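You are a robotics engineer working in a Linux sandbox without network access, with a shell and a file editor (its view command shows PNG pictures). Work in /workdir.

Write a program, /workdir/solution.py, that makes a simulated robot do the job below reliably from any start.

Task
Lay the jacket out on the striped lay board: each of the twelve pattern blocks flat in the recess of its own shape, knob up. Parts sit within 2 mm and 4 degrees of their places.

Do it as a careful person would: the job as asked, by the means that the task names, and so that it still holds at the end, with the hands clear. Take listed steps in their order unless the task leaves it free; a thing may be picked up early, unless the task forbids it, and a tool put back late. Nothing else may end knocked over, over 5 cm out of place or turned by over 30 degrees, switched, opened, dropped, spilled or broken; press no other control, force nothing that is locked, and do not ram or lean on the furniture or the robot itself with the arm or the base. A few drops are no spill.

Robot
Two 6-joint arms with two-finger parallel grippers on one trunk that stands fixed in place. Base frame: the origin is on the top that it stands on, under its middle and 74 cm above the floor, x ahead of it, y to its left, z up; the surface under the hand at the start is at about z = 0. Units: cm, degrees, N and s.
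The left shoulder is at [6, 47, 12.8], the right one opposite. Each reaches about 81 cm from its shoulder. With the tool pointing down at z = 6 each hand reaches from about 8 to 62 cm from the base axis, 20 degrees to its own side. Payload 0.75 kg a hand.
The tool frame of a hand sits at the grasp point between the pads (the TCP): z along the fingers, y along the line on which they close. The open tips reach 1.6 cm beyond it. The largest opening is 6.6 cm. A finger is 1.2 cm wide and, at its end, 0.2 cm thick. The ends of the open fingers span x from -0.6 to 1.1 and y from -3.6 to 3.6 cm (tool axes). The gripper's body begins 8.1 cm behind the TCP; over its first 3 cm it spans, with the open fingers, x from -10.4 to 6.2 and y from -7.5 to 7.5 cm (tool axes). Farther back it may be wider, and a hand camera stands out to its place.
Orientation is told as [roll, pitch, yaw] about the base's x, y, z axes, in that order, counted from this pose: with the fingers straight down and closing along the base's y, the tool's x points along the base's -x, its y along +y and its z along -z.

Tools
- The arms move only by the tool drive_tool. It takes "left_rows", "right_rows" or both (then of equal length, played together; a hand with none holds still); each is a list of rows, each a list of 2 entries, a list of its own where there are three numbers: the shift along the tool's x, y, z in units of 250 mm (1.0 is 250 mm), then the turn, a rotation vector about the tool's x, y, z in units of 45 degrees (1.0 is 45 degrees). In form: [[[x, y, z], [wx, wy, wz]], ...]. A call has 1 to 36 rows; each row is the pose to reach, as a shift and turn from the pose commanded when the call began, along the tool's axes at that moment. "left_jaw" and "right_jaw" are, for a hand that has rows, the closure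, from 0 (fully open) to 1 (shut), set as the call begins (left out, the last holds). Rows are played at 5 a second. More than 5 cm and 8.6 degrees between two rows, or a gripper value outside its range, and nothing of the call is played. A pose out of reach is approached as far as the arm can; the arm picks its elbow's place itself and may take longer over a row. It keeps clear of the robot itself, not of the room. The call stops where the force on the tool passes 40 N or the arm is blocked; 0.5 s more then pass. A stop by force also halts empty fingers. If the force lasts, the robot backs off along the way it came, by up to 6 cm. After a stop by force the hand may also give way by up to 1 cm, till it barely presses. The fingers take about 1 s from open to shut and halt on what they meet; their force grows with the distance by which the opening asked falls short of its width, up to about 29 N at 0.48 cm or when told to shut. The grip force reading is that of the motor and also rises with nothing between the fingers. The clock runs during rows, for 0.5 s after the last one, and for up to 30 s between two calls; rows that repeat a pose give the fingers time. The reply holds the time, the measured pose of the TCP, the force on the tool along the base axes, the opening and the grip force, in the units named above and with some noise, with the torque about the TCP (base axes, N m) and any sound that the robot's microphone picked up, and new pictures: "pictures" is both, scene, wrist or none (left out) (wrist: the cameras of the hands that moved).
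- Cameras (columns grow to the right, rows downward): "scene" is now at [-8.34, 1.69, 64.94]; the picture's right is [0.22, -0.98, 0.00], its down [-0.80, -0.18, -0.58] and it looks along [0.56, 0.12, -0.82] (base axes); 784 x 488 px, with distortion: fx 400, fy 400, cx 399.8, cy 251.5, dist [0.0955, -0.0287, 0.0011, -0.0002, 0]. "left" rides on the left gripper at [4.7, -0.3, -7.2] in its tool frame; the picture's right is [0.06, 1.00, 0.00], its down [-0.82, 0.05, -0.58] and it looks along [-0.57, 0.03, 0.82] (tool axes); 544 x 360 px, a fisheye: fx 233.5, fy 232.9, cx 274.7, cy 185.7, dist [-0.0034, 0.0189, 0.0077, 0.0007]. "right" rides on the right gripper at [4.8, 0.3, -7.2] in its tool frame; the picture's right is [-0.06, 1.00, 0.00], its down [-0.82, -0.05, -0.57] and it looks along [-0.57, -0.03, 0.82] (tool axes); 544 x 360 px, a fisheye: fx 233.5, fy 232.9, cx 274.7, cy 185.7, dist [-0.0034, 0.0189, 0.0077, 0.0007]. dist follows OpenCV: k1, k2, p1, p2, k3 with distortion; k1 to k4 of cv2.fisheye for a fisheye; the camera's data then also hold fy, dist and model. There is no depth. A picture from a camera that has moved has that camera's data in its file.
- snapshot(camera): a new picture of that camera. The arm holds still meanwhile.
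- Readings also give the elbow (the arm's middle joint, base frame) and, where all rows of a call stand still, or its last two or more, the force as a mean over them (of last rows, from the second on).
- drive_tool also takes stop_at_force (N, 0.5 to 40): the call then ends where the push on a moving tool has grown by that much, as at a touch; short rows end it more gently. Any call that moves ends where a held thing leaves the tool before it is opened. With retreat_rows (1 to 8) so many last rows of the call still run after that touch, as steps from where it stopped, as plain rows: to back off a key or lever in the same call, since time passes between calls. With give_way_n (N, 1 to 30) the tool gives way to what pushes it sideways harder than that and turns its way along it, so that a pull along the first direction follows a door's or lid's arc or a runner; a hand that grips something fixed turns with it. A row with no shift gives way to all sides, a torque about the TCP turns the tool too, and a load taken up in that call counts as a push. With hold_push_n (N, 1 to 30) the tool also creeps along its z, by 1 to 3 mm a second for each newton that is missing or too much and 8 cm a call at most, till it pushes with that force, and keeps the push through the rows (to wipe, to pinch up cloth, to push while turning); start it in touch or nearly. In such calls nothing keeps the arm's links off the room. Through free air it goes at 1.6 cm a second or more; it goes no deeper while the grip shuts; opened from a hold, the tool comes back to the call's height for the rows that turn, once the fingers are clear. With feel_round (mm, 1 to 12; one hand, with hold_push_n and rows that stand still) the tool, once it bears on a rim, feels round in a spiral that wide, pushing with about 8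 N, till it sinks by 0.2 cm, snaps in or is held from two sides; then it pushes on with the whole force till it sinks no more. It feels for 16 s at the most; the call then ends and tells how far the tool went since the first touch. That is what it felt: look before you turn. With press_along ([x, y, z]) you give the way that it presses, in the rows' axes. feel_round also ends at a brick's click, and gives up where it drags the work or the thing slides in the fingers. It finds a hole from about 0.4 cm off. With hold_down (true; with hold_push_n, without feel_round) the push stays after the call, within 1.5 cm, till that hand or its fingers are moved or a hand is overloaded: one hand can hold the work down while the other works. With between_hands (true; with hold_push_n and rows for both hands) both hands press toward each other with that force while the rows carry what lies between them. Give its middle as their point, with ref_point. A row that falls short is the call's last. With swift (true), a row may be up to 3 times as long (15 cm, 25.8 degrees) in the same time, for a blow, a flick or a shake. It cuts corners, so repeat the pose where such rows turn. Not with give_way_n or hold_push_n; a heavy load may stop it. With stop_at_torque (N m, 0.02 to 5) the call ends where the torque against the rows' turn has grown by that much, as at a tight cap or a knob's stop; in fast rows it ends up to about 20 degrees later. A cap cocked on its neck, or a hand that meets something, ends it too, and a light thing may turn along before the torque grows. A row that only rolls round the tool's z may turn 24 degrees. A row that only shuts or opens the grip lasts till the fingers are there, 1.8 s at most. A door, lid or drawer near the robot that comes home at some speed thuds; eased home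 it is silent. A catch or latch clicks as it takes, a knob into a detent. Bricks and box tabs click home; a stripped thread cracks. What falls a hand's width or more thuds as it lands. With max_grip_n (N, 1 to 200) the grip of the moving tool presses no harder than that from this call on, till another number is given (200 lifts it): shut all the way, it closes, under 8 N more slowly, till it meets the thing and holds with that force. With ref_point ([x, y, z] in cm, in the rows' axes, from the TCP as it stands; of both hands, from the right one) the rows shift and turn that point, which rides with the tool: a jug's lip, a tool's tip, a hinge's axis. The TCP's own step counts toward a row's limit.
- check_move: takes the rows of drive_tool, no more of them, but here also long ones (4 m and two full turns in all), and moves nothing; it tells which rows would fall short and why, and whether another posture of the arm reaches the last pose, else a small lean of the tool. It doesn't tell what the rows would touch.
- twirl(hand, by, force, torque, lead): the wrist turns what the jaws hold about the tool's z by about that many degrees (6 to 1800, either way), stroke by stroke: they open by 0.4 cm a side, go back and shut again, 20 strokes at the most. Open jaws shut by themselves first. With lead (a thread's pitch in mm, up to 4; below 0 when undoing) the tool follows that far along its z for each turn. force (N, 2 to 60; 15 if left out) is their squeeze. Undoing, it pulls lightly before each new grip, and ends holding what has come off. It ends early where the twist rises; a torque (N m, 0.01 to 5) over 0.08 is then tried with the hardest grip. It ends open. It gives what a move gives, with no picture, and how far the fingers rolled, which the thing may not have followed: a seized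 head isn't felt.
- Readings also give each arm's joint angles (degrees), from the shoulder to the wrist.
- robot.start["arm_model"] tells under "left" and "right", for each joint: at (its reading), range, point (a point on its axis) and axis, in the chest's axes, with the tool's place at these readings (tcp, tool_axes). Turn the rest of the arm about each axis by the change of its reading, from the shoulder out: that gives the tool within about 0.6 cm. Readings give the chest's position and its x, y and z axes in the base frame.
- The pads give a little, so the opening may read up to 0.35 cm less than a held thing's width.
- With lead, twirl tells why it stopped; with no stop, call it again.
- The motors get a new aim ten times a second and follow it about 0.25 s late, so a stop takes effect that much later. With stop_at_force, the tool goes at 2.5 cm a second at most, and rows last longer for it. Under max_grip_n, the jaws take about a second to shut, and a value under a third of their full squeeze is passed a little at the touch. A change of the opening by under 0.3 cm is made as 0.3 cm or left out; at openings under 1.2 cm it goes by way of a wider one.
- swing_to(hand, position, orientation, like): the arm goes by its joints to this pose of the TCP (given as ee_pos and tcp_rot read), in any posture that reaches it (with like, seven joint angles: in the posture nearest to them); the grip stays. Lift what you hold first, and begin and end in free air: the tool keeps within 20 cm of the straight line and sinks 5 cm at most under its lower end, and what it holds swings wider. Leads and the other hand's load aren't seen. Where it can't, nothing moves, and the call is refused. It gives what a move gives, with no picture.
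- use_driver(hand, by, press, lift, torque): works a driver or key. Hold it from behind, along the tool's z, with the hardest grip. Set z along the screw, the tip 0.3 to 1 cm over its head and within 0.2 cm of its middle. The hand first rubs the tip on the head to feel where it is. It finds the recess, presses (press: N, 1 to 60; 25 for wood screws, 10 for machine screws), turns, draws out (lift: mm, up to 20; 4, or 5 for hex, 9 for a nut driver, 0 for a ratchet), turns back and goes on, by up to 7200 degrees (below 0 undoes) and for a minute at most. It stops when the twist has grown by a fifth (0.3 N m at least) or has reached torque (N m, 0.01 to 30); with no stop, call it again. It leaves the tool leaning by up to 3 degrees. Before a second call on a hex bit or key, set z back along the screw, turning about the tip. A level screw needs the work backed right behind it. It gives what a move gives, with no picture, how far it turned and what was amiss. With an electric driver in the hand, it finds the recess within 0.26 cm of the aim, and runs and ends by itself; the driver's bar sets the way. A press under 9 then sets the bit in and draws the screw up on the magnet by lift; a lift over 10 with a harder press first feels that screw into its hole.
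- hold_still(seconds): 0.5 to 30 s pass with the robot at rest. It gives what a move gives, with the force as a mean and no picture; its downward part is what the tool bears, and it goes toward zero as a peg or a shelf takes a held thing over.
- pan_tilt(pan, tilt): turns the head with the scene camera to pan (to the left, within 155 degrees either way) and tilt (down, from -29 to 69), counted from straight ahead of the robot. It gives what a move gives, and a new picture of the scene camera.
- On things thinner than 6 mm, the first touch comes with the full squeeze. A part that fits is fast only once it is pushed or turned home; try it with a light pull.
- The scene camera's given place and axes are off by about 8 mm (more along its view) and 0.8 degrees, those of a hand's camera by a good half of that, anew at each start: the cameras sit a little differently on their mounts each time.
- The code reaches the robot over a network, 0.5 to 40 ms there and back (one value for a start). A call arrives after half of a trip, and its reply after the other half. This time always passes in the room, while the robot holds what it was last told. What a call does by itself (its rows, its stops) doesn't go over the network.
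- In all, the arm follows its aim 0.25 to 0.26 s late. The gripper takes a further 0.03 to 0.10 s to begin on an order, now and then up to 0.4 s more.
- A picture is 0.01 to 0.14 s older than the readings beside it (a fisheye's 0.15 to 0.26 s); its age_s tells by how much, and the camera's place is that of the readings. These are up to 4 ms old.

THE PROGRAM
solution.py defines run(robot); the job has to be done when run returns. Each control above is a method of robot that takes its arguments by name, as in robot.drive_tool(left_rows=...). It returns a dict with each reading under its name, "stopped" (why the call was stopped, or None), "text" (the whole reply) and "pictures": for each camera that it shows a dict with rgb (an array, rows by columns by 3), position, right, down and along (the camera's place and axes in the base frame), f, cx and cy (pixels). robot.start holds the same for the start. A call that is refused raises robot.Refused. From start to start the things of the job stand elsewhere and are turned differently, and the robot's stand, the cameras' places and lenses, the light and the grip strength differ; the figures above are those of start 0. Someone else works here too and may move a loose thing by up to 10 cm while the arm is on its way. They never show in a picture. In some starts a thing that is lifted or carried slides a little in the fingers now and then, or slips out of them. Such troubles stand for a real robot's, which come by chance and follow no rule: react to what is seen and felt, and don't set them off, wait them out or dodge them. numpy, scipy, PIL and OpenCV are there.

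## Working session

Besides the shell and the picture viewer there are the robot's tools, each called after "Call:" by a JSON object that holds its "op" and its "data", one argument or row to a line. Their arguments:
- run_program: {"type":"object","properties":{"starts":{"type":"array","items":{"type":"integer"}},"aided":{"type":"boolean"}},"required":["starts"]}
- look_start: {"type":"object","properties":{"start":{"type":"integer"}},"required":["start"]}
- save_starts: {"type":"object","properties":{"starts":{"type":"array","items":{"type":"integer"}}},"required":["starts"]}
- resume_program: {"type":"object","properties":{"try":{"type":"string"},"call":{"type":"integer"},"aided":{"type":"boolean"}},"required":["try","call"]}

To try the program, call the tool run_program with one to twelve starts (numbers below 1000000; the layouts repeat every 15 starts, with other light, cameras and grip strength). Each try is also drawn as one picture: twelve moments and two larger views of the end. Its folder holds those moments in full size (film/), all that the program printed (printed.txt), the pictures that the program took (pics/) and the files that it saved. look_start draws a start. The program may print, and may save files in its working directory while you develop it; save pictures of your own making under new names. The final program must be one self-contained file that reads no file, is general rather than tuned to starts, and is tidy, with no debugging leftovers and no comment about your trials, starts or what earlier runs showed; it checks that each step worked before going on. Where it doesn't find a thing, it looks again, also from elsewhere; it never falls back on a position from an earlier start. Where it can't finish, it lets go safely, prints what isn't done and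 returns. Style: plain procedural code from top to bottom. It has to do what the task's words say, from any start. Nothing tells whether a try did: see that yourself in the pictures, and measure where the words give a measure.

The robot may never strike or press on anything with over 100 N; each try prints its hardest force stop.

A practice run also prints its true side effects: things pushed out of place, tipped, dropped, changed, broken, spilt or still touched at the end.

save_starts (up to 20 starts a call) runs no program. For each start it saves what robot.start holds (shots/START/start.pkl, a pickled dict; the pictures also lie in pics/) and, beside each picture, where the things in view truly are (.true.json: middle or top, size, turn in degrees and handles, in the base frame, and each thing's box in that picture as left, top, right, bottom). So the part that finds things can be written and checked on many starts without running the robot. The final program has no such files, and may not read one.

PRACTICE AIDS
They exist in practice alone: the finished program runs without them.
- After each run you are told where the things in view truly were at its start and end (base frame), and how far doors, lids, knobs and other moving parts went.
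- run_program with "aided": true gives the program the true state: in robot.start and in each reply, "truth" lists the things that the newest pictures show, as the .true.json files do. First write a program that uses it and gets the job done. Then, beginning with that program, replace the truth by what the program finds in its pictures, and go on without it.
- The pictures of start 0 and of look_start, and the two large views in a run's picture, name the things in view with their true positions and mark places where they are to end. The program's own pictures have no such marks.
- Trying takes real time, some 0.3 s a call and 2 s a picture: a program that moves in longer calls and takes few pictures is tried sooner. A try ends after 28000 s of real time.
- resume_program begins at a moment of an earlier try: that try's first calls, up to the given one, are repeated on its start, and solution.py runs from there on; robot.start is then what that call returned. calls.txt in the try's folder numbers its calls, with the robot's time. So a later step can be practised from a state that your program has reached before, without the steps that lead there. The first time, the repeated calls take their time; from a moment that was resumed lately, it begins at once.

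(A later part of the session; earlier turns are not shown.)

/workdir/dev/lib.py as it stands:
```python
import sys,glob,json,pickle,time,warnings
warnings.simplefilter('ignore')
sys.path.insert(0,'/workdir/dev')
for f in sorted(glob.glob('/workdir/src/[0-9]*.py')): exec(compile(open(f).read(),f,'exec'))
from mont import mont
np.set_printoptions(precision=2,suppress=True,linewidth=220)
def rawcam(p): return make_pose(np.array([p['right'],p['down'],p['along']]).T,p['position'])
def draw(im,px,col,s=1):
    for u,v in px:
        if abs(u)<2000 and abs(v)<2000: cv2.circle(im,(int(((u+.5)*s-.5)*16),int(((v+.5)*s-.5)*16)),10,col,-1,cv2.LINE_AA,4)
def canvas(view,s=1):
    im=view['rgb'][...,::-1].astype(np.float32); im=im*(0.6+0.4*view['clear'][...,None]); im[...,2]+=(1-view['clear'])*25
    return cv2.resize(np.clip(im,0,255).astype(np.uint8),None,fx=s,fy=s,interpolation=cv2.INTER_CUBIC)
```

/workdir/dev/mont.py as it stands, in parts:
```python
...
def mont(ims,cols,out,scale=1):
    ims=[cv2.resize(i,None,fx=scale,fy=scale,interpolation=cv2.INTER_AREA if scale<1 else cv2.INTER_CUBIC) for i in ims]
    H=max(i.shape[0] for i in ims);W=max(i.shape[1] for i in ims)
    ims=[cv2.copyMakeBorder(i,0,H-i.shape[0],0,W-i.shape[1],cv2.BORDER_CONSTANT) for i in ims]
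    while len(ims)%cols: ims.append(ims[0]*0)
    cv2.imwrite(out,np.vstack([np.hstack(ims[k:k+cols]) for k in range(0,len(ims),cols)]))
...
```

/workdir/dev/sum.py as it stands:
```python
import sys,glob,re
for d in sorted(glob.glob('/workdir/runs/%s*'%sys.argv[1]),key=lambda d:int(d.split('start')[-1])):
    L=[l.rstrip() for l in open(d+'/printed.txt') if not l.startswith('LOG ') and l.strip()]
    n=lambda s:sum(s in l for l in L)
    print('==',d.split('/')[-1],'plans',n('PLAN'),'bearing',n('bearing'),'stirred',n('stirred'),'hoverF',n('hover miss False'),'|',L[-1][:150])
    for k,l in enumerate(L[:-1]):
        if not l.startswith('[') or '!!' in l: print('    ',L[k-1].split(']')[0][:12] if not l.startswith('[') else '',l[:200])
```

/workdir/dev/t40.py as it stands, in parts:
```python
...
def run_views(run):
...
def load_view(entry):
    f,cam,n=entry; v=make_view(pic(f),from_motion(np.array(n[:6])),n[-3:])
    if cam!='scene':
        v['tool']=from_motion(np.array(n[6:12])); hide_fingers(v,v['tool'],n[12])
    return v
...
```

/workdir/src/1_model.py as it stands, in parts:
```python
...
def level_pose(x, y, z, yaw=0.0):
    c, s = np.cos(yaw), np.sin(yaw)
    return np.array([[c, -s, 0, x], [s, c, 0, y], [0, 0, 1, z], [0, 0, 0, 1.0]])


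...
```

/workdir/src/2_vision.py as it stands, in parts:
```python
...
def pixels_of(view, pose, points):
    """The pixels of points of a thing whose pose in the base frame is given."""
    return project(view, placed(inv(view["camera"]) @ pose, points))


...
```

Call:
{"op": "run_program", "data": {
  "starts": [19,17,20,21,22,23]
}}

```text
start 19: the program ran to its end; ended at 1247 s after 581 calls; force stops 0; side effects: none; picture: runs/014_start19/film.png
truly, at the start (base frame, cm): lay board middle [29.4, -6.2, 1.2], turned 90.0 degrees; forepart block middle [24.4, -41.3, 1.4], turned -105.0 degrees; backpart block middle [45.2, 23.6, 1.4], turned -86.0 degrees; backpart block middle [51.0, -34.2, 1.4], turned 97.0 degrees; forepart block middle [18.0, 28.2, 1.4], turned 155.0 degrees; sleeve block middle [33.5, 31.3, 1.4], turned -83.0 degrees; undersleeve block middle [65.2, -34.4, 1.4], turned -180.0 degrees; collar block middle [58.2, -4.8, 1.4], turned 134.0 degrees; belt block middle [59.2, -20.4, 1.4], turned 18.0 degrees; undersleeve block middle [50.5, 37.8, 1.4], turned 169.0 degrees; sleeve block middle [42.2, -40.8, 1.4], turned -91.0 degrees; pocket block middle [72.8, -8.8, 1.4], turned -160.0 degrees; pocket block middle [67.3, 17.8, 1.4], turned 148.0 degrees
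truly, at the end (base frame, cm): lay board middle [29.4, -6.2, 1.2], turned 90.0 degrees; forepart block middle [38.9, -16.1, 3.0], turned 90.0 degrees; backpart block middle [32.6, -16.2, 3.0], turned -90.0 degrees; backpart block middle [26.3, -16.3, 3.0], turned 90.0 degrees; forepart block middle [20.1, -16.3, 3.0], turned -90.0 degrees; sleeve block middle [39.6, -1.3, 3.0], turned -90.0 degrees; undersleeve block middle [34.8, -2.0, 3.0], turned 90.0 degrees; collar block middle [31.0, -2.6, 3.0], turned 90.0 degrees; belt block middle [27.6, -3.0, 3.0], turned -90.0 degrees; undersleeve block middle [24.0, -2.1, 3.0], turned -89.0 degrees; sleeve block middle [19.3, -1.2, 3.0], turned 90.0 degrees; pocket block middle [33.0, 8.5, 3.0], turned 90.0 degrees; pocket block middle [25.8, 8.5, 3.0], turned -90.0 degrees
.81 -0.04 0.10>
[560 1178s]   confirm <0.2 0.4 -1.1 mm 0.81 -0.04 0.10>
[562 1181s] view right 30.60932 -1.77772 18.25459 1.92077 1.81113 0.57129 35.64784 -2.38590 11.17355 -0.00032 3.14063 -0.00061 6.59 0.959 0.988 1.057
[562 1181s]    fit green undersleeve 162 1.00 <0.5 -1.0 -1.1 mm 1.70 -0.21 0.14>
[562 1181s]   confirm <0.5 -1.0 -1.1 mm 1.70 -0.21 0.14>
[565 1192s] view right 29.27741 -2.83804 18.20010 1.81957 -1.93226 -0.60561 24.22968 -2.25642 11.12340 3.13816 0.00018 -0.00356 6.59 0.959 0.988 1.057
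[565 1192s]    fit tan undersleeve 137 0.86 <-0.2 0.5 -1.0 mm -0.73 -0.23 0.46>
[565 1192s]   confirm <-0.2 0.5 -1.0 mm -0.73 -0.23 0.46>
[568 1201s] view right 33.89163 -1.99001 17.44440 1.70228 1.90110 0.75350 39.84684 -1.54978 11.10096 -0.25920 2.99563 0.02143 6.59 0.959 0.988 1.057
[568 1201s]    fit tan sleeve 197 1.00 <-0.5 -0.7 -0.3 mm 0.39 0.72 -0.20>
[568 1201s]   confirm <-0.5 -0.7 -0.3 mm 0.39 0.72 -0.20>
[571 1211s] view right 24.51216 -1.89043 18.17377 1.82328 -1.93653 -0.60634 19.49569 -1.27739 11.07751 -3.14153 0.00193 -0.00319 6.59 0.959 0.988 1.057
[571 1211s]    fit green sleeve 197 1.00 <0.9 -0.0 -0.5 mm -1.31 -0.53 -0.12>
[571 1211s]   confirm <0.9 -0.0 -0.5 mm -1.31 -0.53 -0.12>
[575 1227s] view left 22.23444 8.23755 17.67718 1.81720 1.92777 0.61209 26.57427 8.25614 11.10287 0.00079 -3.13982 -0.00371 6.54 0.975 0.988 1.034
[575 1227s]    fit tan pocket 93 1.00 <0.1 -0.1 -0.7 mm -0.13 0.23 0.02>
[575 1227s]   confirm <0.1 -0.1 -0.7 mm -0.13 0.23 0.02>
[578 1237s] view left 37.55193 8.53457 17.63047 1.92268 -1.80405 -0.57461 33.23465 8.48964 11.04146 3.13845 0.00851 0.00813 6.54 0.975 0.988 1.034
[578 1237s]    fit tan pocket 93 1.00 <0.1 0.5 -0.4 mm -0.01 0.19 -0.53>
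[578 1237s]   confirm <0.1 0.5 -0.4 mm -0.01 0.19 -0.53>
[581 1247s] view scene -7.68160 -0.53366 63.78190 -1.89227 1.90717 -0.55079 0.991 0.989 1.021
[581 1247s] check board 1386 0.98 <-0.1 -0.4 -0.2 mm 0.03 -0.03 0.03>
[581 1247s]    head sees tan forepart 1.00
[581 1247s]    head sees green forepart 1.00
[581 1247s]    head sees green backpart 1.00
[581 1247s]    head sees tan backpart 1.00
[581 1247s]    head sees tan sleeve 1.00
[581 1247s]    head sees green sleeve 1.00
[581 1247s]    head sees green undersleeve 0.99
[581 1247s]    head sees tan undersleeve 0.97
[581 1247s]    head sees tan collar 1.00
[581 1247s]    head sees tan belt 1.00
[581 1247s]    head sees tan pocket 0.97
[581 1247s]    head sees tan pocket 1.00
All twelve blocks lie flat in their recesses.

start 17: the program ran to its end; ended at 1026 s after 485 calls; force stops 0; side effects: none; picture: runs/014_start17/film.png
truly, at the start (base frame, cm): lay board middle [26.7, -6.2, 1.2], turned -1.0 degrees; forepart block middle [19.9, -35.6, 1.4], turned -38.0 degrees; backpart block middle [64.7, 24.7, 1.4], turned -4.0 degrees; backpart block middle [51.2, -27.3, 1.4], turned 178.0 degrees; forepart block middle [29.6, 23.0, 1.4], turned -15.0 degrees; sleeve block middle [48.7, 22.6, 1.4], turned 138.0 degrees; undersleeve block middle [48.8, -41.0, 1.4], turned -14.0 degrees; collar block middle [55.8, 2.3, 1.4], turned 60.0 degrees; belt block middle [67.5, -1.8, 1.4], turned 130.0 degrees; undersleeve block middle [47.0, 42.5, 1.4], turned 164.0 degrees; sleeve block middle [34.4, -29.9, 1.4], turned -107.0 degrees; pocket block middle [70.1, -13.0, 1.4], turned -78.0 degrees; pocket block middle [57.5, 39.7, 1.4], turned -78.0 degrees
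truly, at the end (base frame, cm): lay board middle [26.7, -6.2, 1.2], turned -1.0 degrees; forepart block middle [16.5, -15.4, 3.0], turned -1.0 degrees; backpart block middle [16.6, -9.1, 3.0], turned 179.0 degrees; backpart block middle [16.8, -2.8, 3.0], turned -1.0 degrees; forepart block middle [17.0, 3.4, 3.0], turned 179.0 degrees; sleeve block middle [31.5, -16.4, 3.0], turned 179.0 degrees; undersleeve block middle [30.8, -11.6, 3.0], turned -1.0 degrees; collar block middle [30.3, -7.8, 3.0], turned -1.0 degrees; belt block middle [29.9, -4.5, 3.0], turned 178.0 degrees; undersleeve block middle [31.1, -0.9, 3.0], turned 179.0 degrees; sleeve block middle [31.9, 4.0, 3.0], turned -1.0 degrees; pocket block middle [41.5, -2.9, 3.0], turned 179.0 degrees; pocket block middle [41.4, -10.0, 3.0], turned -1.0 degrees
0.6 mm -1.10 -0.13 -0.13>
[471 1000s]   confirm <0.2 0.6 -0.6 mm -1.10 -0.13 -0.13>
[473 1003s] view right 30.07808 -9.28160 18.42277 0.11842 2.96517 0.94915 30.48826 -4.45038 11.16909 -2.19271 2.24322 0.00649 6.57 0.962 0.999 1.042
[473 1003s]    fit tan belt 102 1.00 <-0.0 -0.5 -0.4 mm -0.38 -0.31 -0.22>
[473 1003s]   confirm <-0.0 -0.5 -0.4 mm -0.38 -0.31 -0.22>
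[475 1006s] view right 16.78918 -7.58143 18.24979 0.12508 2.96734 0.93571 17.22160 -2.81507 10.95461 2.18985 -2.25073 0.00322 6.57 0.962 0.999 1.042
[475 1006s]    fit tan backpart 251 1.00 <0.6 0.4 -0.5 mm -1.31 0.09 0.31>
[475 1006s]   confirm <0.6 0.4 -0.5 mm -1.31 0.09 0.31>
[477 1010s] view right 40.59618 -8.85989 17.82332 0.36574 2.82096 1.11831 42.00179 -3.25882 11.28289 -1.92191 2.34408 0.13834 6.57 0.962 0.999 1.042
[477 1010s]    fit tan pocket 89 1.00 <-0.1 0.1 -0.1 mm -0.50 -0.38 0.05>
[477 1010s]   confirm <-0.1 0.1 -0.1 mm -0.50 -0.38 0.05>
[479 1012s] view right 31.11628 -5.56903 18.30879 0.11798 2.96353 0.94075 31.55919 -0.77443 11.03276 -2.19205 2.24495 -0.00325 6.57 0.962 0.999 1.042
[479 1012s]    fit tan undersleeve 160 1.00 <0.5 -0.4 -0.5 mm -0.74 -0.39 -0.25>
[479 1012s]   confirm <0.5 -0.4 -0.5 mm -0.74 -0.39 -0.25>
[481 1016s] view right 17.87203 -1.33357 18.24389 0.11984 2.96492 0.94396 18.29828 3.47396 10.97540 -2.19202 2.24575 0.00155 6.57 0.962 0.999 1.042
[481 1016s]    fit green forepart 251 1.00 <0.4 0.1 -0.0 mm -0.49 0.11 0.03>
[481 1016s]   confirm <0.4 0.1 -0.0 mm -0.49 0.11 0.03>
[483 1018s] view right 31.17246 -2.33683 17.91360 0.36919 2.82367 1.11066 32.57888 3.22760 11.34215 -1.92239 2.34966 0.13386 6.57 0.962 0.999 1.042
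[483 1018s]    fit green sleeve 197 1.00 <0.0 0.7 -0.1 mm -0.58 0.23 0.12>
[483 1018s]   confirm <0.0 0.7 -0.1 mm -0.58 0.23 0.12>
[485 1026s] view scene -7.75293 0.13461 64.76340 -1.90644 1.92102 -0.55941 0.962 0.995 1.047
[485 1026s] check board 1433 0.99 <0.3 0.2 0.2 mm 0.05 0.15 0.01>
[485 1026s]    head sees tan forepart 0.98
[485 1026s]    head sees green forepart 1.00
[485 1026s]    head sees green backpart 0.99
[485 1026s]    head sees tan backpart 0.99
[485 1026s]    head sees tan sleeve 0.99
[485 1026s]    head sees green sleeve 1.00
[485 1026s]    head sees green undersleeve 1.00
[485 1026s]    head sees tan undersleeve 0.98
[485 1026s]    head sees tan collar 1.00
[485 1026s]    head sees tan belt 1.00
[485 1026s]    head sees tan pocket 1.00
[485 1026s]    head sees tan pocket 1.00
All twelve blocks lie flat in their recesses.

start 20: the program ran to its end; ended at 958 s after 478 calls; force stops 0; side effects: none; picture: runs/014_start20/film.png
truly, at the start (base frame, cm): lay board middle [32.1, -8.3, 1.2], turned -84.0 degrees; forepart block middle [22.2, -40.3, 1.4], turned 87.0 degrees; backpart block middle [46.9, 23.2, 1.4], turned -114.0 degrees; backpart block middle [45.6, -39.1, 1.4], turned 97.0 degrees; forepart block middle [26.2, 24.0, 1.4], turned -85.0 degrees; sleeve block middle [35.2, 20.9, 1.4], turned -82.0 degrees; undersleeve block middle [53.1, -33.6, 1.4], turned -91.0 degrees; collar block middle [55.9, -19.8, 1.4], turned -1.0 degrees; belt block middle [65.4, -37.5, 1.4], turned 155.0 degrees; undersleeve block middle [65.4, 25.6, 1.4], turned -139.0 degrees; sleeve block middle [30.4, -37.7, 1.4], turned -87.0 degrees; pocket block middle [64.2, -46.7, 1.4], turned -154.0 degrees; pocket block middle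 [60.5, 5.4, 1.4], turned -109.0 degrees
truly, at the end (base frame, cm): lay board middle [32.1, -8.3, 1.2], turned -84.0 degrees; forepart block middle [21.7, 0.8, 3.0], turned -84.0 degrees; backpart block middle [28.0, 1.4, 3.0], turned 96.0 degrees; backpart block middle [34.2, 2.1, 3.0], turned -85.0 degrees; forepart block middle [40.5, 2.5, 3.0], turned 96.0 degrees; sleeve block middle [22.4, -14.2, 3.0], turned 96.0 degrees; undersleeve block middle [27.1, -13.0, 3.0], turned -84.0 degrees; collar block middle [30.8, -12.1, 3.0], turned -85.0 degrees; belt block middle [34.0, -11.4, 3.0], turned 96.0 degrees; undersleeve block middle [37.9, -11.8, 3.0], turned 96.0 degrees; sleeve block middle [42.8, -12.2, 3.0], turned -84.0 degrees; pocket block middle [37.1, -22.6, 3.0], turned 96.0 degrees; pocket block middle [29.9, -23.3, 3.0], turned -84.0 degrees
leeve 161 1.00 <-0.5 0.4 -0.5 mm -0.69 0.15 0.29>
[462 924s]   confirm <-0.5 0.4 -0.5 mm -0.69 0.15 0.29>
[464 926s] view right 26.68109 -11.69986 17.89479 1.84478 1.90303 0.60565 31.05224 -11.68183 11.22869 -0.14369 3.13750 0.00502 6.58 0.988 0.995 1.017
[464 926s]    fit tan collar 124 0.98 <0.7 -0.0 -0.6 mm -1.11 -0.20 -0.35>
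[464 926s]   confirm <0.7 -0.0 -0.6 mm -1.11 -0.20 -0.35>
[466 928s] view right 29.80710 -10.94946 17.76391 1.84038 1.90547 0.59392 34.15836 -10.98821 11.08490 0.14491 -3.13563 0.00896 6.58 0.988 0.995 1.017
[466 928s]    fit tan belt 103 1.00 <0.8 -0.3 -0.7 mm 0.31 -0.11 0.01>
[466 928s]   confirm <0.8 -0.3 -0.7 mm 0.31 -0.11 0.01>
[468 931s] view right 23.37837 1.61284 17.75283 1.84250 1.90423 0.60905 27.76125 1.64841 11.09451 -0.14709 3.13552 0.00674 6.58 0.988 0.995 1.017
[468 931s]    fit green backpart 243 1.00 <-0.7 -0.1 -0.1 mm -1.31 -0.10 -0.03>
[468 931s]   confirm <-0.7 -0.1 -0.1 mm -1.31 -0.10 -0.03>
[470 934s] view right 33.94549 -0.48319 16.27212 1.39173 2.04634 0.99106 39.55547 1.72241 11.05605 -0.62804 2.79885 0.08801 6.58 0.988 0.995 1.017
[470 934s]    fit green forepart 261 1.00 <0.7 1.0 -0.2 mm -0.29 -0.06 -0.00>
[470 934s]   confirm <0.7 1.0 -0.2 mm -0.29 -0.06 -0.00>
[472 937s] view right 17.48412 2.00708 17.54903 1.83953 1.90711 0.59478 21.83433 1.97794 10.86929 0.14721 -3.13539 0.00819 6.58 0.988 0.995 1.017
[472 937s]    fit tan forepart 251 1.00 <0.2 -0.5 0.0 mm -0.80 0.21 0.09>
[472 937s]   confirm <0.2 -0.5 0.0 mm -0.80 0.21 0.09>
[475 948s] view right 37.83610 2.44827 17.85089 1.90021 -1.84200 -0.58741 33.48680 2.49494 11.17066 -3.13378 -0.13959 -0.00444 6.58 0.988 0.995 1.017
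[475 948s]    fit tan backpart 237 1.00 <-0.9 0.3 -0.5 mm 1.24 0.14 -0.09>
[475 948s]   confirm <-0.9 0.3 -0.5 mm 1.24 0.14 -0.09>
[478 958s] view scene -8.54723 0.63070 65.65288 -1.90956 1.91836 -0.53793 0.993 1.002 1.005
[478 958s] check board 1378 0.97 <0.1 0.3 -0.3 mm -0.00 -0.03 -0.11>
[478 958s]    head sees tan forepart 1.00
[478 958s]    head sees green forepart 1.00
[478 958s]    head sees green backpart 1.00
[478 958s]    head sees tan backpart 1.00
[478 958s]    head sees tan sleeve 1.00
[478 958s]    head sees green sleeve 0.99
[478 958s]    head sees green undersleeve 0.99
[478 958s]    head sees tan undersleeve 0.97
[478 958s]    head sees tan collar 0.99
[478 958s]    head sees tan belt 1.00
[478 958s]    head sees tan pocket 1.00
[478 958s]    head sees tan pocket 1.00
All twelve blocks lie flat in their recesses.

start 21: the program ran to its end; ended at 1002 s after 489 calls; force stops 0; side effects: none; picture: runs/014_start21/film.png
truly, at the start (base frame, cm): lay board middle [27.2, -4.6, 1.2], turned 10.0 degrees; forepart block middle [31.5, -44.5, 1.4], turned -63.0 degrees; backpart block middle [42.9, 24.7, 1.4], turned -88.0 degrees; backpart block middle [70.6, -30.3, 1.4], turned -95.0 degrees; forepart block middle [16.8, 25.3, 1.4], turned 136.0 degrees; sleeve block middle [30.3, 25.9, 1.4], turned -95.0 degrees; undersleeve block middle [56.8, -46.5, 1.4], turned -17.0 degrees; collar block middle [63.4, -9.1, 1.4], turned 9.0 degrees; belt block middle [61.5, 0.2, 1.4], turned 25.0 degrees; undersleeve block middle [54.4, 30.6, 1.4], turned 122.0 degrees; sleeve block middle [30.1, -31.0, 1.4], turned 172.0 degrees; pocket block middle [43.9, -34.9, 1.4], turned -61.0 degrees; pocket block middle [55.2, 8.4, 1.4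], turned 164.0 degrees
truly, at the end (base frame, cm): lay board middle [27.2, -4.6, 1.2], turned 10.0 degrees; forepart block middle [19.0, -15.7, 3.0], turned 10.0 degrees; backpart block middle [17.9, -9.3, 3.0], turned -170.0 degrees; backpart block middle [16.8, -3.3, 3.0], turned 10.0 degrees; forepart block middle [15.6, 2.9, 3.0], turned -170.0 degrees; sleeve block middle [33.8, -13.8, 3.0], turned -170.0 degrees; undersleeve block middle [32.2, -9.1, 3.0], turned 10.0 degrees; collar block middle [31.0, -5.5, 3.0], turned 10.0 degrees; belt block middle [30.0, -2.4, 3.0], turned 10.0 degrees; undersleeve block middle [30.3, 1.4, 3.0], turned -169.0 degrees; sleeve block middle [30.2, 6.4, 3.0], turned 10.0 degrees; pocket block middle [42.4, -5.6, 3.0], turned 10.0 degrees; pocket block middle [41.1, 1.5, 3.0], turned -169.0 degrees
tan collar 125 1.00 <0.3 0.6 -0.9 mm 0.50 0.00 0.20>
[474 957s]   confirm <0.3 0.6 -0.9 mm 0.50 0.00 0.20>
[476 966s] view right 15.65910 -8.07083 18.93019 0.34690 2.90000 0.92970 16.86997 -3.09289 11.06888 -2.01559 2.40836 -0.00692 6.57 0.998 0.987 1.015
[476 966s]    fit tan backpart 234 1.00 <0.1 0.1 -0.6 mm -1.78 0.14 0.23>
[476 966s]   confirm <0.1 0.1 -0.6 mm -1.78 0.14 0.23>
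[478 973s] view right 28.23955 1.83027 18.93595 2.45599 0.58075 0.18205 30.54701 -2.80169 11.10864 1.56813 2.72081 -0.01092 6.57 0.998 0.987 1.015
[478 973s]    fit tan belt 102 1.00 <0.2 -0.7 -0.4 mm -0.17 0.20 0.03>
[478 973s]   confirm <0.2 -0.7 -0.4 mm -0.17 0.20 0.03>
[481 982s] view right 31.39615 -3.35103 19.01035 0.16280 -2.95672 -0.94684 30.80911 1.72938 11.14326 2.40317 -2.02172 0.00459 6.57 0.998 0.987 1.015
[481 982s]    fit tan undersleeve 159 0.99 <-0.4 0.1 -1.0 mm -0.98 0.05 0.61>
[481 982s]   confirm <-0.4 0.1 -1.0 mm -0.98 0.05 0.61>
[483 986s] view right 38.24644 -5.79503 17.17998 0.56425 2.63330 1.27104 40.96550 0.72739 11.00657 -1.66168 2.38639 0.22809 6.57 0.998 0.987 1.015
[483 986s]    fit tan pocket 83 1.00 <0.5 0.4 -1.3 mm -0.65 0.04 0.36>
[483 986s]   confirm <0.5 0.4 -1.3 mm -0.65 0.04 0.36>
[485 990s] view right 17.28307 -1.71717 18.87365 0.16990 -2.94807 -0.95697 16.63810 3.42025 11.04823 -2.40807 2.01362 0.00742 6.57 0.998 0.987 1.015
[485 990s]    fit green forepart 252 1.00 <-0.2 0.3 -0.3 mm -0.93 0.09 0.03>
[485 990s]   confirm <-0.2 0.3 -0.3 mm -0.93 0.09 0.03>
[487 993s] view right 29.50825 -0.66197 17.63155 0.33947 2.77760 1.23470 30.95239 5.85672 11.03857 -1.90841 2.27841 0.20439 6.57 0.998 0.987 1.015
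[487 993s]    fit green sleeve 192 1.00 <-0.1 0.8 -0.4 mm -1.12 0.03 0.13>
[487 993s]   confirm <-0.1 0.8 -0.4 mm -1.12 0.03 0.13>
[489 1002s] view scene -7.92468 0.59804 64.46194 -1.88921 1.90617 -0.55276 1.006 0.987 1.008
[489 1002s] check board 1425 0.98 <-0.0 -0.1 0.3 mm -0.02 0.03 -0.02>
[489 1002s]    head sees tan forepart 1.00
[489 1002s]    head sees green forepart 1.00
[489 1002s]    head sees green backpart 1.00
[489 1002s]    head sees tan backpart 0.99
[489 1002s]    head sees tan sleeve 1.00
[489 1002s]    head sees green sleeve 1.00
[489 1002s]    head sees green undersleeve 0.99
[489 1002s]    head sees tan undersleeve 0.97
[489 1002s]    head sees tan collar 1.00
[489 1002s]    head sees tan belt 1.00
[489 1002s]    head sees tan pocket 1.00
[489 1002s]    head sees tan pocket 0.98
All twelve blocks lie flat in their recesses.

start 22: the program ran to its end; ended at 1276 s after 608 calls; force stops 0; side effects: none; picture: runs/014_start22/film.png
truly, at the start (base frame, cm): lay board middle [27.0, -5.0, 1.2], turned -90.0 degrees; forepart block middle [12.8, -33.4, 1.4], turned 178.0 degrees; backpart block middle [22.9, 37.0, 1.4], turned -56.0 degrees; backpart block middle [33.6, -35.7, 1.4], turned 91.0 degrees; forepart block middle [6.3, 23.6, 1.4], turned 8.0 degrees; sleeve block middle [39.2, 24.2, 1.4], turned 151.0 degrees; undersleeve block middle [54.4, -38.6, 1.4], turned -111.0 degrees; collar block middle [57.6, -15.4, 1.4], turned -32.0 degrees; belt block middle [46.6, -9.6, 1.4], turned 120.0 degrees; undersleeve block middle [61.8, 10.4, 1.4], turned -93.0 degrees; sleeve block middle [24.9, -34.4, 1.4], turned -94.0 degrees; pocket block middle [49.5, -27.0, 1.4], turned -78.0 degrees; pocket block middle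 [46.5, 8.6, 1.4], turned 88.0 degrees
truly, at the end (base frame, cm): lay board middle [27.0, -5.0, 1.2], turned -90.0 degrees; forepart block middle [17.6, 5.0, 3.0], turned -90.0 degrees; backpart block middle [23.8, 5.0, 3.0], turned 90.0 degrees; backpart block middle [30.2, 5.0, 3.0], turned -90.0 degrees; forepart block middle [36.3, 5.0, 3.0], turned 90.0 degrees; sleeve block middle [16.8, -10.0, 3.0], turned 90.0 degrees; undersleeve block middle [21.5, -9.3, 3.0], turned -90.0 degrees; collar block middle [25.4, -8.6, 3.0], turned -91.0 degrees; belt block middle [28.8, -8.2, 3.0], turned 90.0 degrees; undersleeve block middle [32.3, -9.1, 3.0], turned 90.0 degrees; sleeve block middle [37.3, -9.9, 3.0], turned -90.0 degrees; pocket block middle [23.5, -19.8, 3.0], turned -90.0 degrees; pocket block middle [24.3, -33.9, 1.3], turned -73.0 degrees
green backpart 1.00
[578 1217s]    head sees tan backpart 1.00
[578 1217s]    head sees tan sleeve 1.00
[578 1217s]    head sees green sleeve 1.00
[578 1217s]    head sees green undersleeve 0.98
[578 1217s]    head sees tan undersleeve 0.98
[578 1217s]    head sees tan collar 0.98
[578 1217s]    head sees tan belt 1.00
[578 1217s]    head sees tan pocket 0.99
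[580 1223s] view left 45.59459 54.28030 27.46018 1.78994 2.04976 0.66350 50.37145 54.81487 20.32026 0.14265 -3.10492 -0.05064 6.57 0.973 1.006 1.022
[582 1227s] view left 44.19471 33.64407 27.28536 2.18815 1.48420 0.51477 48.65492 31.81048 20.15605 -0.65038 -3.05202 -0.07235 6.57 0.973 1.006 1.022
[584 1231s] view left 32.48608 16.22676 27.24973 2.45222 0.85025 0.32602 35.38466 12.43719 20.08593 -1.42248 -2.78330 -0.08021 6.57 0.973 1.006 1.022
[586 1234s] view left 12.69338 13.24149 27.18519 2.56245 0.17121 0.12127 13.22147 8.51648 20.01038 -2.11445 -2.31497 -0.08110 6.57 0.973 1.006 1.022
[588 1238s] view left 3.93419 30.50202 27.22417 2.55032 -0.26713 -0.01070 2.83567 25.88062 20.04653 2.48058 1.92256 0.08074 6.57 0.973 1.006 1.022
[590 1242s] view left 16.94595 35.14888 27.18097 2.45843 0.81977 0.31979 19.77147 31.28434 20.02805 -1.45648 -2.76926 -0.08074 6.57 0.973 1.006 1.022
[592 1246s] view left 22.40284 47.92956 27.09172 1.94216 1.87012 0.61129 27.17586 47.64498 19.93491 -0.12539 -3.10499 -0.05654 6.57 0.973 1.006 1.022
[595 1252s] view right 46.20783 -53.61909 27.44014 2.11682 1.57758 0.52080 50.75081 -54.38024 20.57286 -0.33892 -3.11028 -0.04942 6.6 0.987 0.994 1.020
[597 1255s] view right 44.45655 -32.55549 27.37520 1.69284 2.12758 0.67271 48.77874 -31.02392 20.49403 0.46245 -3.08491 -0.03337 6.6 0.987 0.994 1.020
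[599 1259s] view right 32.17988 -15.40580 26.95025 1.12991 2.60241 0.78818 35.06262 -11.97248 20.00189 1.24022 -2.84075 -0.01844 6.6 0.987 0.994 1.020
[601 1263s] view right 11.51219 -12.48421 27.25322 0.42786 2.92477 0.88964 12.31147 -7.99466 20.35520 1.94419 -2.42590 -0.00806 6.6 0.987 0.994 1.020
[603 1266s] view right 2.61628 -30.55873 27.33321 0.07671 -2.95671 -0.90844 1.83470 -25.99084 20.48478 2.33373 -2.06153 -0.01397 6.6 0.987 0.994 1.020
[605 1270s] view right 16.35211 -33.87802 27.18656 1.11219 2.60057 0.79579 19.27658 -30.40872 20.27360 1.25710 -2.84444 -0.01369 6.6 0.987 0.994 1.020
[607 1274s] view right 22.82786 -46.70806 27.31323 1.99229 1.75847 0.57477 27.46281 -46.74064 20.46533 -0.08249 -3.12944 -0.04217 6.6 0.987 0.994 1.020
Not in their recesses: tan pocket.

start 23: the program ran to its end; ended at 1092 s after 509 calls; force stops 0; side effects: none; picture: runs/014_start23/film.png
truly, at the start (base frame, cm): lay board middle [27.8, -3.7, 1.2], turned 0.0 degrees; forepart block middle [17.3, -26.9, 1.4], turned -39.0 degrees; backpart block middle [59.4, 26.0, 1.4], turned 42.0 degrees; backpart block middle [40.7, -23.1, 1.4], turned -180.0 degrees; forepart block middle [12.7, 23.4, 1.4], turned -156.0 degrees; sleeve block middle [28.8, 21.2, 1.4], turned -93.0 degrees; undersleeve block middle [55.6, -30.0, 1.4], turned -58.0 degrees; collar block middle [41.2, 24.4, 1.4], turned 34.0 degrees; belt block middle [56.8, -3.8, 1.4], turned 0.0 degrees; undersleeve block middle [27.1, 43.1, 1.4], turned 3.0 degrees; sleeve block middle [37.4, -35.5, 1.4], turned -147.0 degrees; pocket block middle [63.4, -26.7, 1.4], turned -94.0 degrees; pocket block middle [57.1, 5.5, 1.4], turned 26.0 degrees
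truly, at the end (base frame, cm): lay board middle [27.8, -3.7, 1.2], turned 0.0 degrees; forepart block middle [17.8, -13.2, 3.0], turned 0.0 degrees; backpart block middle [17.8, -6.8, 3.0], turned -180.0 degrees; backpart block middle [17.8, -0.6, 3.0], turned 0.0 degrees; forepart block middle [17.9, 5.7, 3.0], turned -180.0 degrees; sleeve block middle [32.9, -13.9, 3.0], turned -180.0 degrees; undersleeve block middle [32.0, -9.2, 3.0], turned 0.0 degrees; collar block middle [31.4, -5.2, 3.0], turned 0.0 degrees; belt block middle [31.0, -2.1, 3.0], turned 0.0 degrees; undersleeve block middle [32.1, 1.8, 3.0], turned -180.0 degrees; sleeve block middle [32.9, 6.4, 3.0], turned 0.0 degrees; pocket block middle [42.7, -7.3, 3.0], turned 1.0 degrees; pocket block middle [42.6, -0.2, 3.0], turned 180.0 degrees
0 <0.1 1.0 -0.7 mm -0.88 -0.22 0.03>
[493 1045s]   confirm <0.1 1.0 -0.7 mm -0.88 -0.22 0.03>
[495 1047s] view right 30.49250 -6.51506 17.40847 0.10477 2.97165 0.94740 31.06019 -2.03543 11.09760 -2.20711 2.23458 0.00087 6.6 0.997 0.981 1.021
[495 1047s]    fit tan belt 102 0.99 <-0.4 0.6 -0.7 mm -0.54 -0.08 -0.37>
[495 1047s]   confirm <-0.4 0.6 -0.7 mm -0.54 -0.08 -0.37>
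[497 1050s] view right 17.08418 -5.14363 17.38646 0.09928 2.97303 0.94672 17.63657 -0.66631 11.07259 -2.21144 2.23081 -0.00008 6.6 0.997 0.981 1.021
[497 1050s]    fit tan backpart 253 1.00 <0.1 0.7 -0.4 mm -1.08 0.36 -0.05>
[497 1050s]   confirm <0.1 0.7 -0.4 mm -1.08 0.36 -0.05>
[499 1054s] view right 40.37149 -6.24347 16.48660 0.56940 2.68599 1.18273 42.82922 -1.07285 11.24821 -1.69231 2.43308 0.18029 6.6 0.997 0.981 1.021
[499 1054s]    fit tan pocket 84 1.00 <0.3 -0.6 -0.7 mm -0.17 -0.20 0.01>
[499 1054s]   confirm <0.3 -0.6 -0.7 mm -0.17 -0.20 0.01>
[501 1062s] view right 31.36960 5.33185 17.42589 2.50748 0.34505 0.11422 32.36256 0.94661 11.10133 1.82302 2.55826 0.00532 6.6 0.997 0.981 1.021
[501 1062s]    fit tan undersleeve 163 1.00 <0.7 0.5 -0.4 mm -0.15 0.05 0.20>
[501 1062s]   confirm <0.7 0.5 -0.4 mm -0.15 0.05 0.20>
[504 1072s] view right 18.54872 1.10502 17.49552 0.10912 2.97849 0.93791 19.09311 5.53981 11.15102 2.20084 -2.23141 0.00173 6.6 0.997 0.981 1.021
[504 1072s]    fit green forepart 254 1.00 <0.5 0.4 0.2 mm -0.12 -0.01 0.09>
[504 1072s]   confirm <0.5 0.4 0.2 mm -0.12 -0.01 0.09>
[507 1086s] view left 32.57096 10.73041 18.88461 2.51874 0.05509 0.02522 33.23958 5.60535 11.34647 2.22834 2.19855 -0.00015 6.6 0.999 0.981 1.021
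[507 1086s]    fit green sleeve 197 1.00 <0.7 -0.8 -0.2 mm 1.09 -0.45 0.21>
[507 1086s]   confirm <0.7 -0.8 -0.2 mm 1.09 -0.45 0.21>
[509 1092s] view scene -8.26631 -0.50941 64.33114 -1.89626 1.90957 -0.54283 0.995 0.986 1.020
[509 1092s] check board 1403 0.97 <-0.6 -0.2 0.7 mm -0.03 -0.15 0.18>
[509 1092s]    head sees tan forepart 1.00
[509 1092s]    head sees green forepart 1.00
[509 1092s]    head sees green backpart 1.00
[509 1092s]    head sees tan backpart 0.96
[509 1092s]    head sees tan sleeve 1.00
[509 1092s]    head sees green sleeve 1.00
[509 1092s]    head sees green undersleeve 0.98
[509 1092s]    head sees tan undersleeve 0.83
[509 1092s]    head sees tan collar 1.00
[509 1092s]    head sees tan belt 1.00
[509 1092s]    head sees tan pocket 0.96
[509 1092s]    head sees tan pocket 1.00
All twelve blocks lie flat in their recesses.
```

```bash
cd /workdir && python3 dev/sum.py 014 | cut -c1-170 | grep -v "test drop"; grep -n "DROPPED\|found\|PLAN" runs/014_start22/printed.txt | tail -22 | cut -c1-150; python3 - <<'E'
exec(open('/workdir/dev/t40.py').read())
V,B=run_views('014_start22')
ims=[]
P=level_pose(24.3,-33.9,0.75)
for k in (578,597,599,605):
    v=load_view(V[k]); u=pixels_of(v,P,[(0,0,0)])[0]; print(k,V[k][0],u)
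    ims.append(cv2.resize(cv2.getRectSubPix(v['rgb'][...,::-1].copy(),(100,100),tuple(map(float,u))),None,fx=4,fy=4,interpolation=cv2.INTER_CUBIC))
mont(ims,4,'/workdir/v/a.png')
E
```

```text
== 014_start17 plans 19 bearing 13 stirred 8 hoverF 0 | All twelve blocks lie flat in their recesses.
== 014_start19 plans 27 bearing 12 stirred 3 hoverF 4 | All twelve blocks lie flat in their recesses.
     [229 476s Taking stock, as the green undersleeve doesn't go into its recess.
     [469 979s Taking stock, as the tan collar shows in another pose at every look.
== 014_start20 plans 19 bearing 12 stirred 0 hoverF 0 | All twelve blocks lie flat in their recesses.
== 014_start21 plans 20 bearing 12 stirred 3 hoverF 0 | All twelve blocks lie flat in their recesses.
== 014_start22 plans 20 bearing 12 stirred 3 hoverF 0 | Not in their recesses: tan pocket.
     [210 440s Taking stock, as the green backpart doesn't lie flat in its recess.
== 014_start23 plans 24 bearing 12 stirred 2 hoverF 0 | All twelve blocks lie flat in their recesses.
     [382 797s Taking stock, as the tan sleeve isn't where it was seen.
     [396 842s The tan collar is out of its recess.
312:[280 591s] PLAN tan collar right tilt 12 heading 80 seat (56.69 -15.06 0.75 yaw -31.9 tilt 0.0) -> (24.76 -8.37 2.40 yaw -89.9 tilt 0.0)
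321:[294 619s] DROPPED tan collar (25.69 -4.58 6.70 yaw -129.3 tilt 0.0)
325:[299 629s] found tan forepart 0.93 (13.04 -33.10 0.80 yaw 178.4 tilt 0.0)
326:[299 629s] found tan pocket 0.92 (45.61 8.84 0.75 yaw -92.9 tilt 0.0)
327:[299 629s] found tan undersleeve 0.88 (60.84 10.76 0.76 yaw 87.1 tilt 0.0)
328:[299 629s] found tan collar 0.77 (25.00 -4.38 4.35 yaw -131.5 tilt 0.0)
334:[299 629s] PLAN tan collar right tilt 0 heading -90 seat (25.00 -4.38 4.35 yaw -131.5 tilt 0.0) -> (24.76 -8.37 2.40 yaw -89.9 tilt 0.0)
356:[324 676s] PLAN tan forepart right tilt 12 heading 110 seat (13.04 -33.10 0.80 yaw 178.4 tilt 0.0) -> (16.77 6.08 2.40 yaw -89.9 tilt 0.0)
365:[334 705s] DROPPED tan forepart (23.02 1.41 6.70 yaw -107.5 tilt 0.0)
369:[339 716s] found tan pocket 0.92 (45.61 8.85 0.75 yaw -92.7 tilt 0.0)
370:[339 716s] found tan undersleeve 0.88 (60.84 10.77 0.76 yaw 87.2 tilt 0.0)
371:[339 716s] found tan forepart 0.82 (23.73 1.46 4.34 yaw -111.2 tilt 10.3)
377:[339 716s] PLAN tan forepart right tilt 0 heading -90 seat (23.73 1.46 4.34 yaw -111.2 tilt 10.3) -> (16.77 6.08 2.40 yaw -89.9 tilt 0.0)
405:[366 763s] PLAN tan undersleeve left tilt 36 heading -110 shift (60.84 10.77 0.76 yaw 87.2 tilt 0.0) -> (47.00 -9.00 0.75 yaw 66.8 tilt 0.0)
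414:[383 804s] PLAN tan undersleeve right tilt 0 heading 90 seat (47.11 -9.13 0.75 yaw 66.8 tilt 0.0) -> (31.61 -9.10 2.40 yaw -89.9 tilt 0.0)
423:[393 838s] DROPPED tan undersleeve (38.14 -4.13 6.70 yaw -79.3 tilt 0.0)
427:[398 849s] found tan pocket 0.92 (45.60 8.85 0.75 yaw -92.6 tilt 0.0)
428:[398 849s] found tan undersleeve 0.88 (37.03 -3.99 4.33 yaw -79.5 tilt 0.0)
437:[398 849s] PLAN tan undersleeve right tilt 0 heading -100 seat (37.03 -3.99 4.33 yaw -79.5 tilt 0.0) -> (31.61 -9.10 2.40 yaw -89.9 tilt 0.0)
459:[426 896s] PLAN tan pocket left tilt 4 heading -90 shift (45.60 8.85 0.75 yaw -92.6 tilt 0.0) -> (8.00 -9.00 0.75 yaw -91.6 tilt 0.0)
468:[443 940s] PLAN tan pocket right tilt 0 heading 90 seat (8.16 -8.90 0.75 yaw -91.6 tilt 0.0) -> (29.89 -19.48 2.40 yaw -89.9 tilt 0.0)
477:[454 970s] DROPPED tan pocket (23.91 -23.76 6.70 yaw -56.9 tilt 0.0)
578 /workdir/runs/014_start22/pics/628_scene.png [213.15 223.89]
597 /workdir/runs/014_start22/pics/647_right.png [ 300.44 -119.98]
599 /workdir/runs/014_start22/pics/649_right.png [ 189.7  -100.78]
605 /workdir/runs/014_start22/pics/655_right.png [220.72 100.9 ]
```

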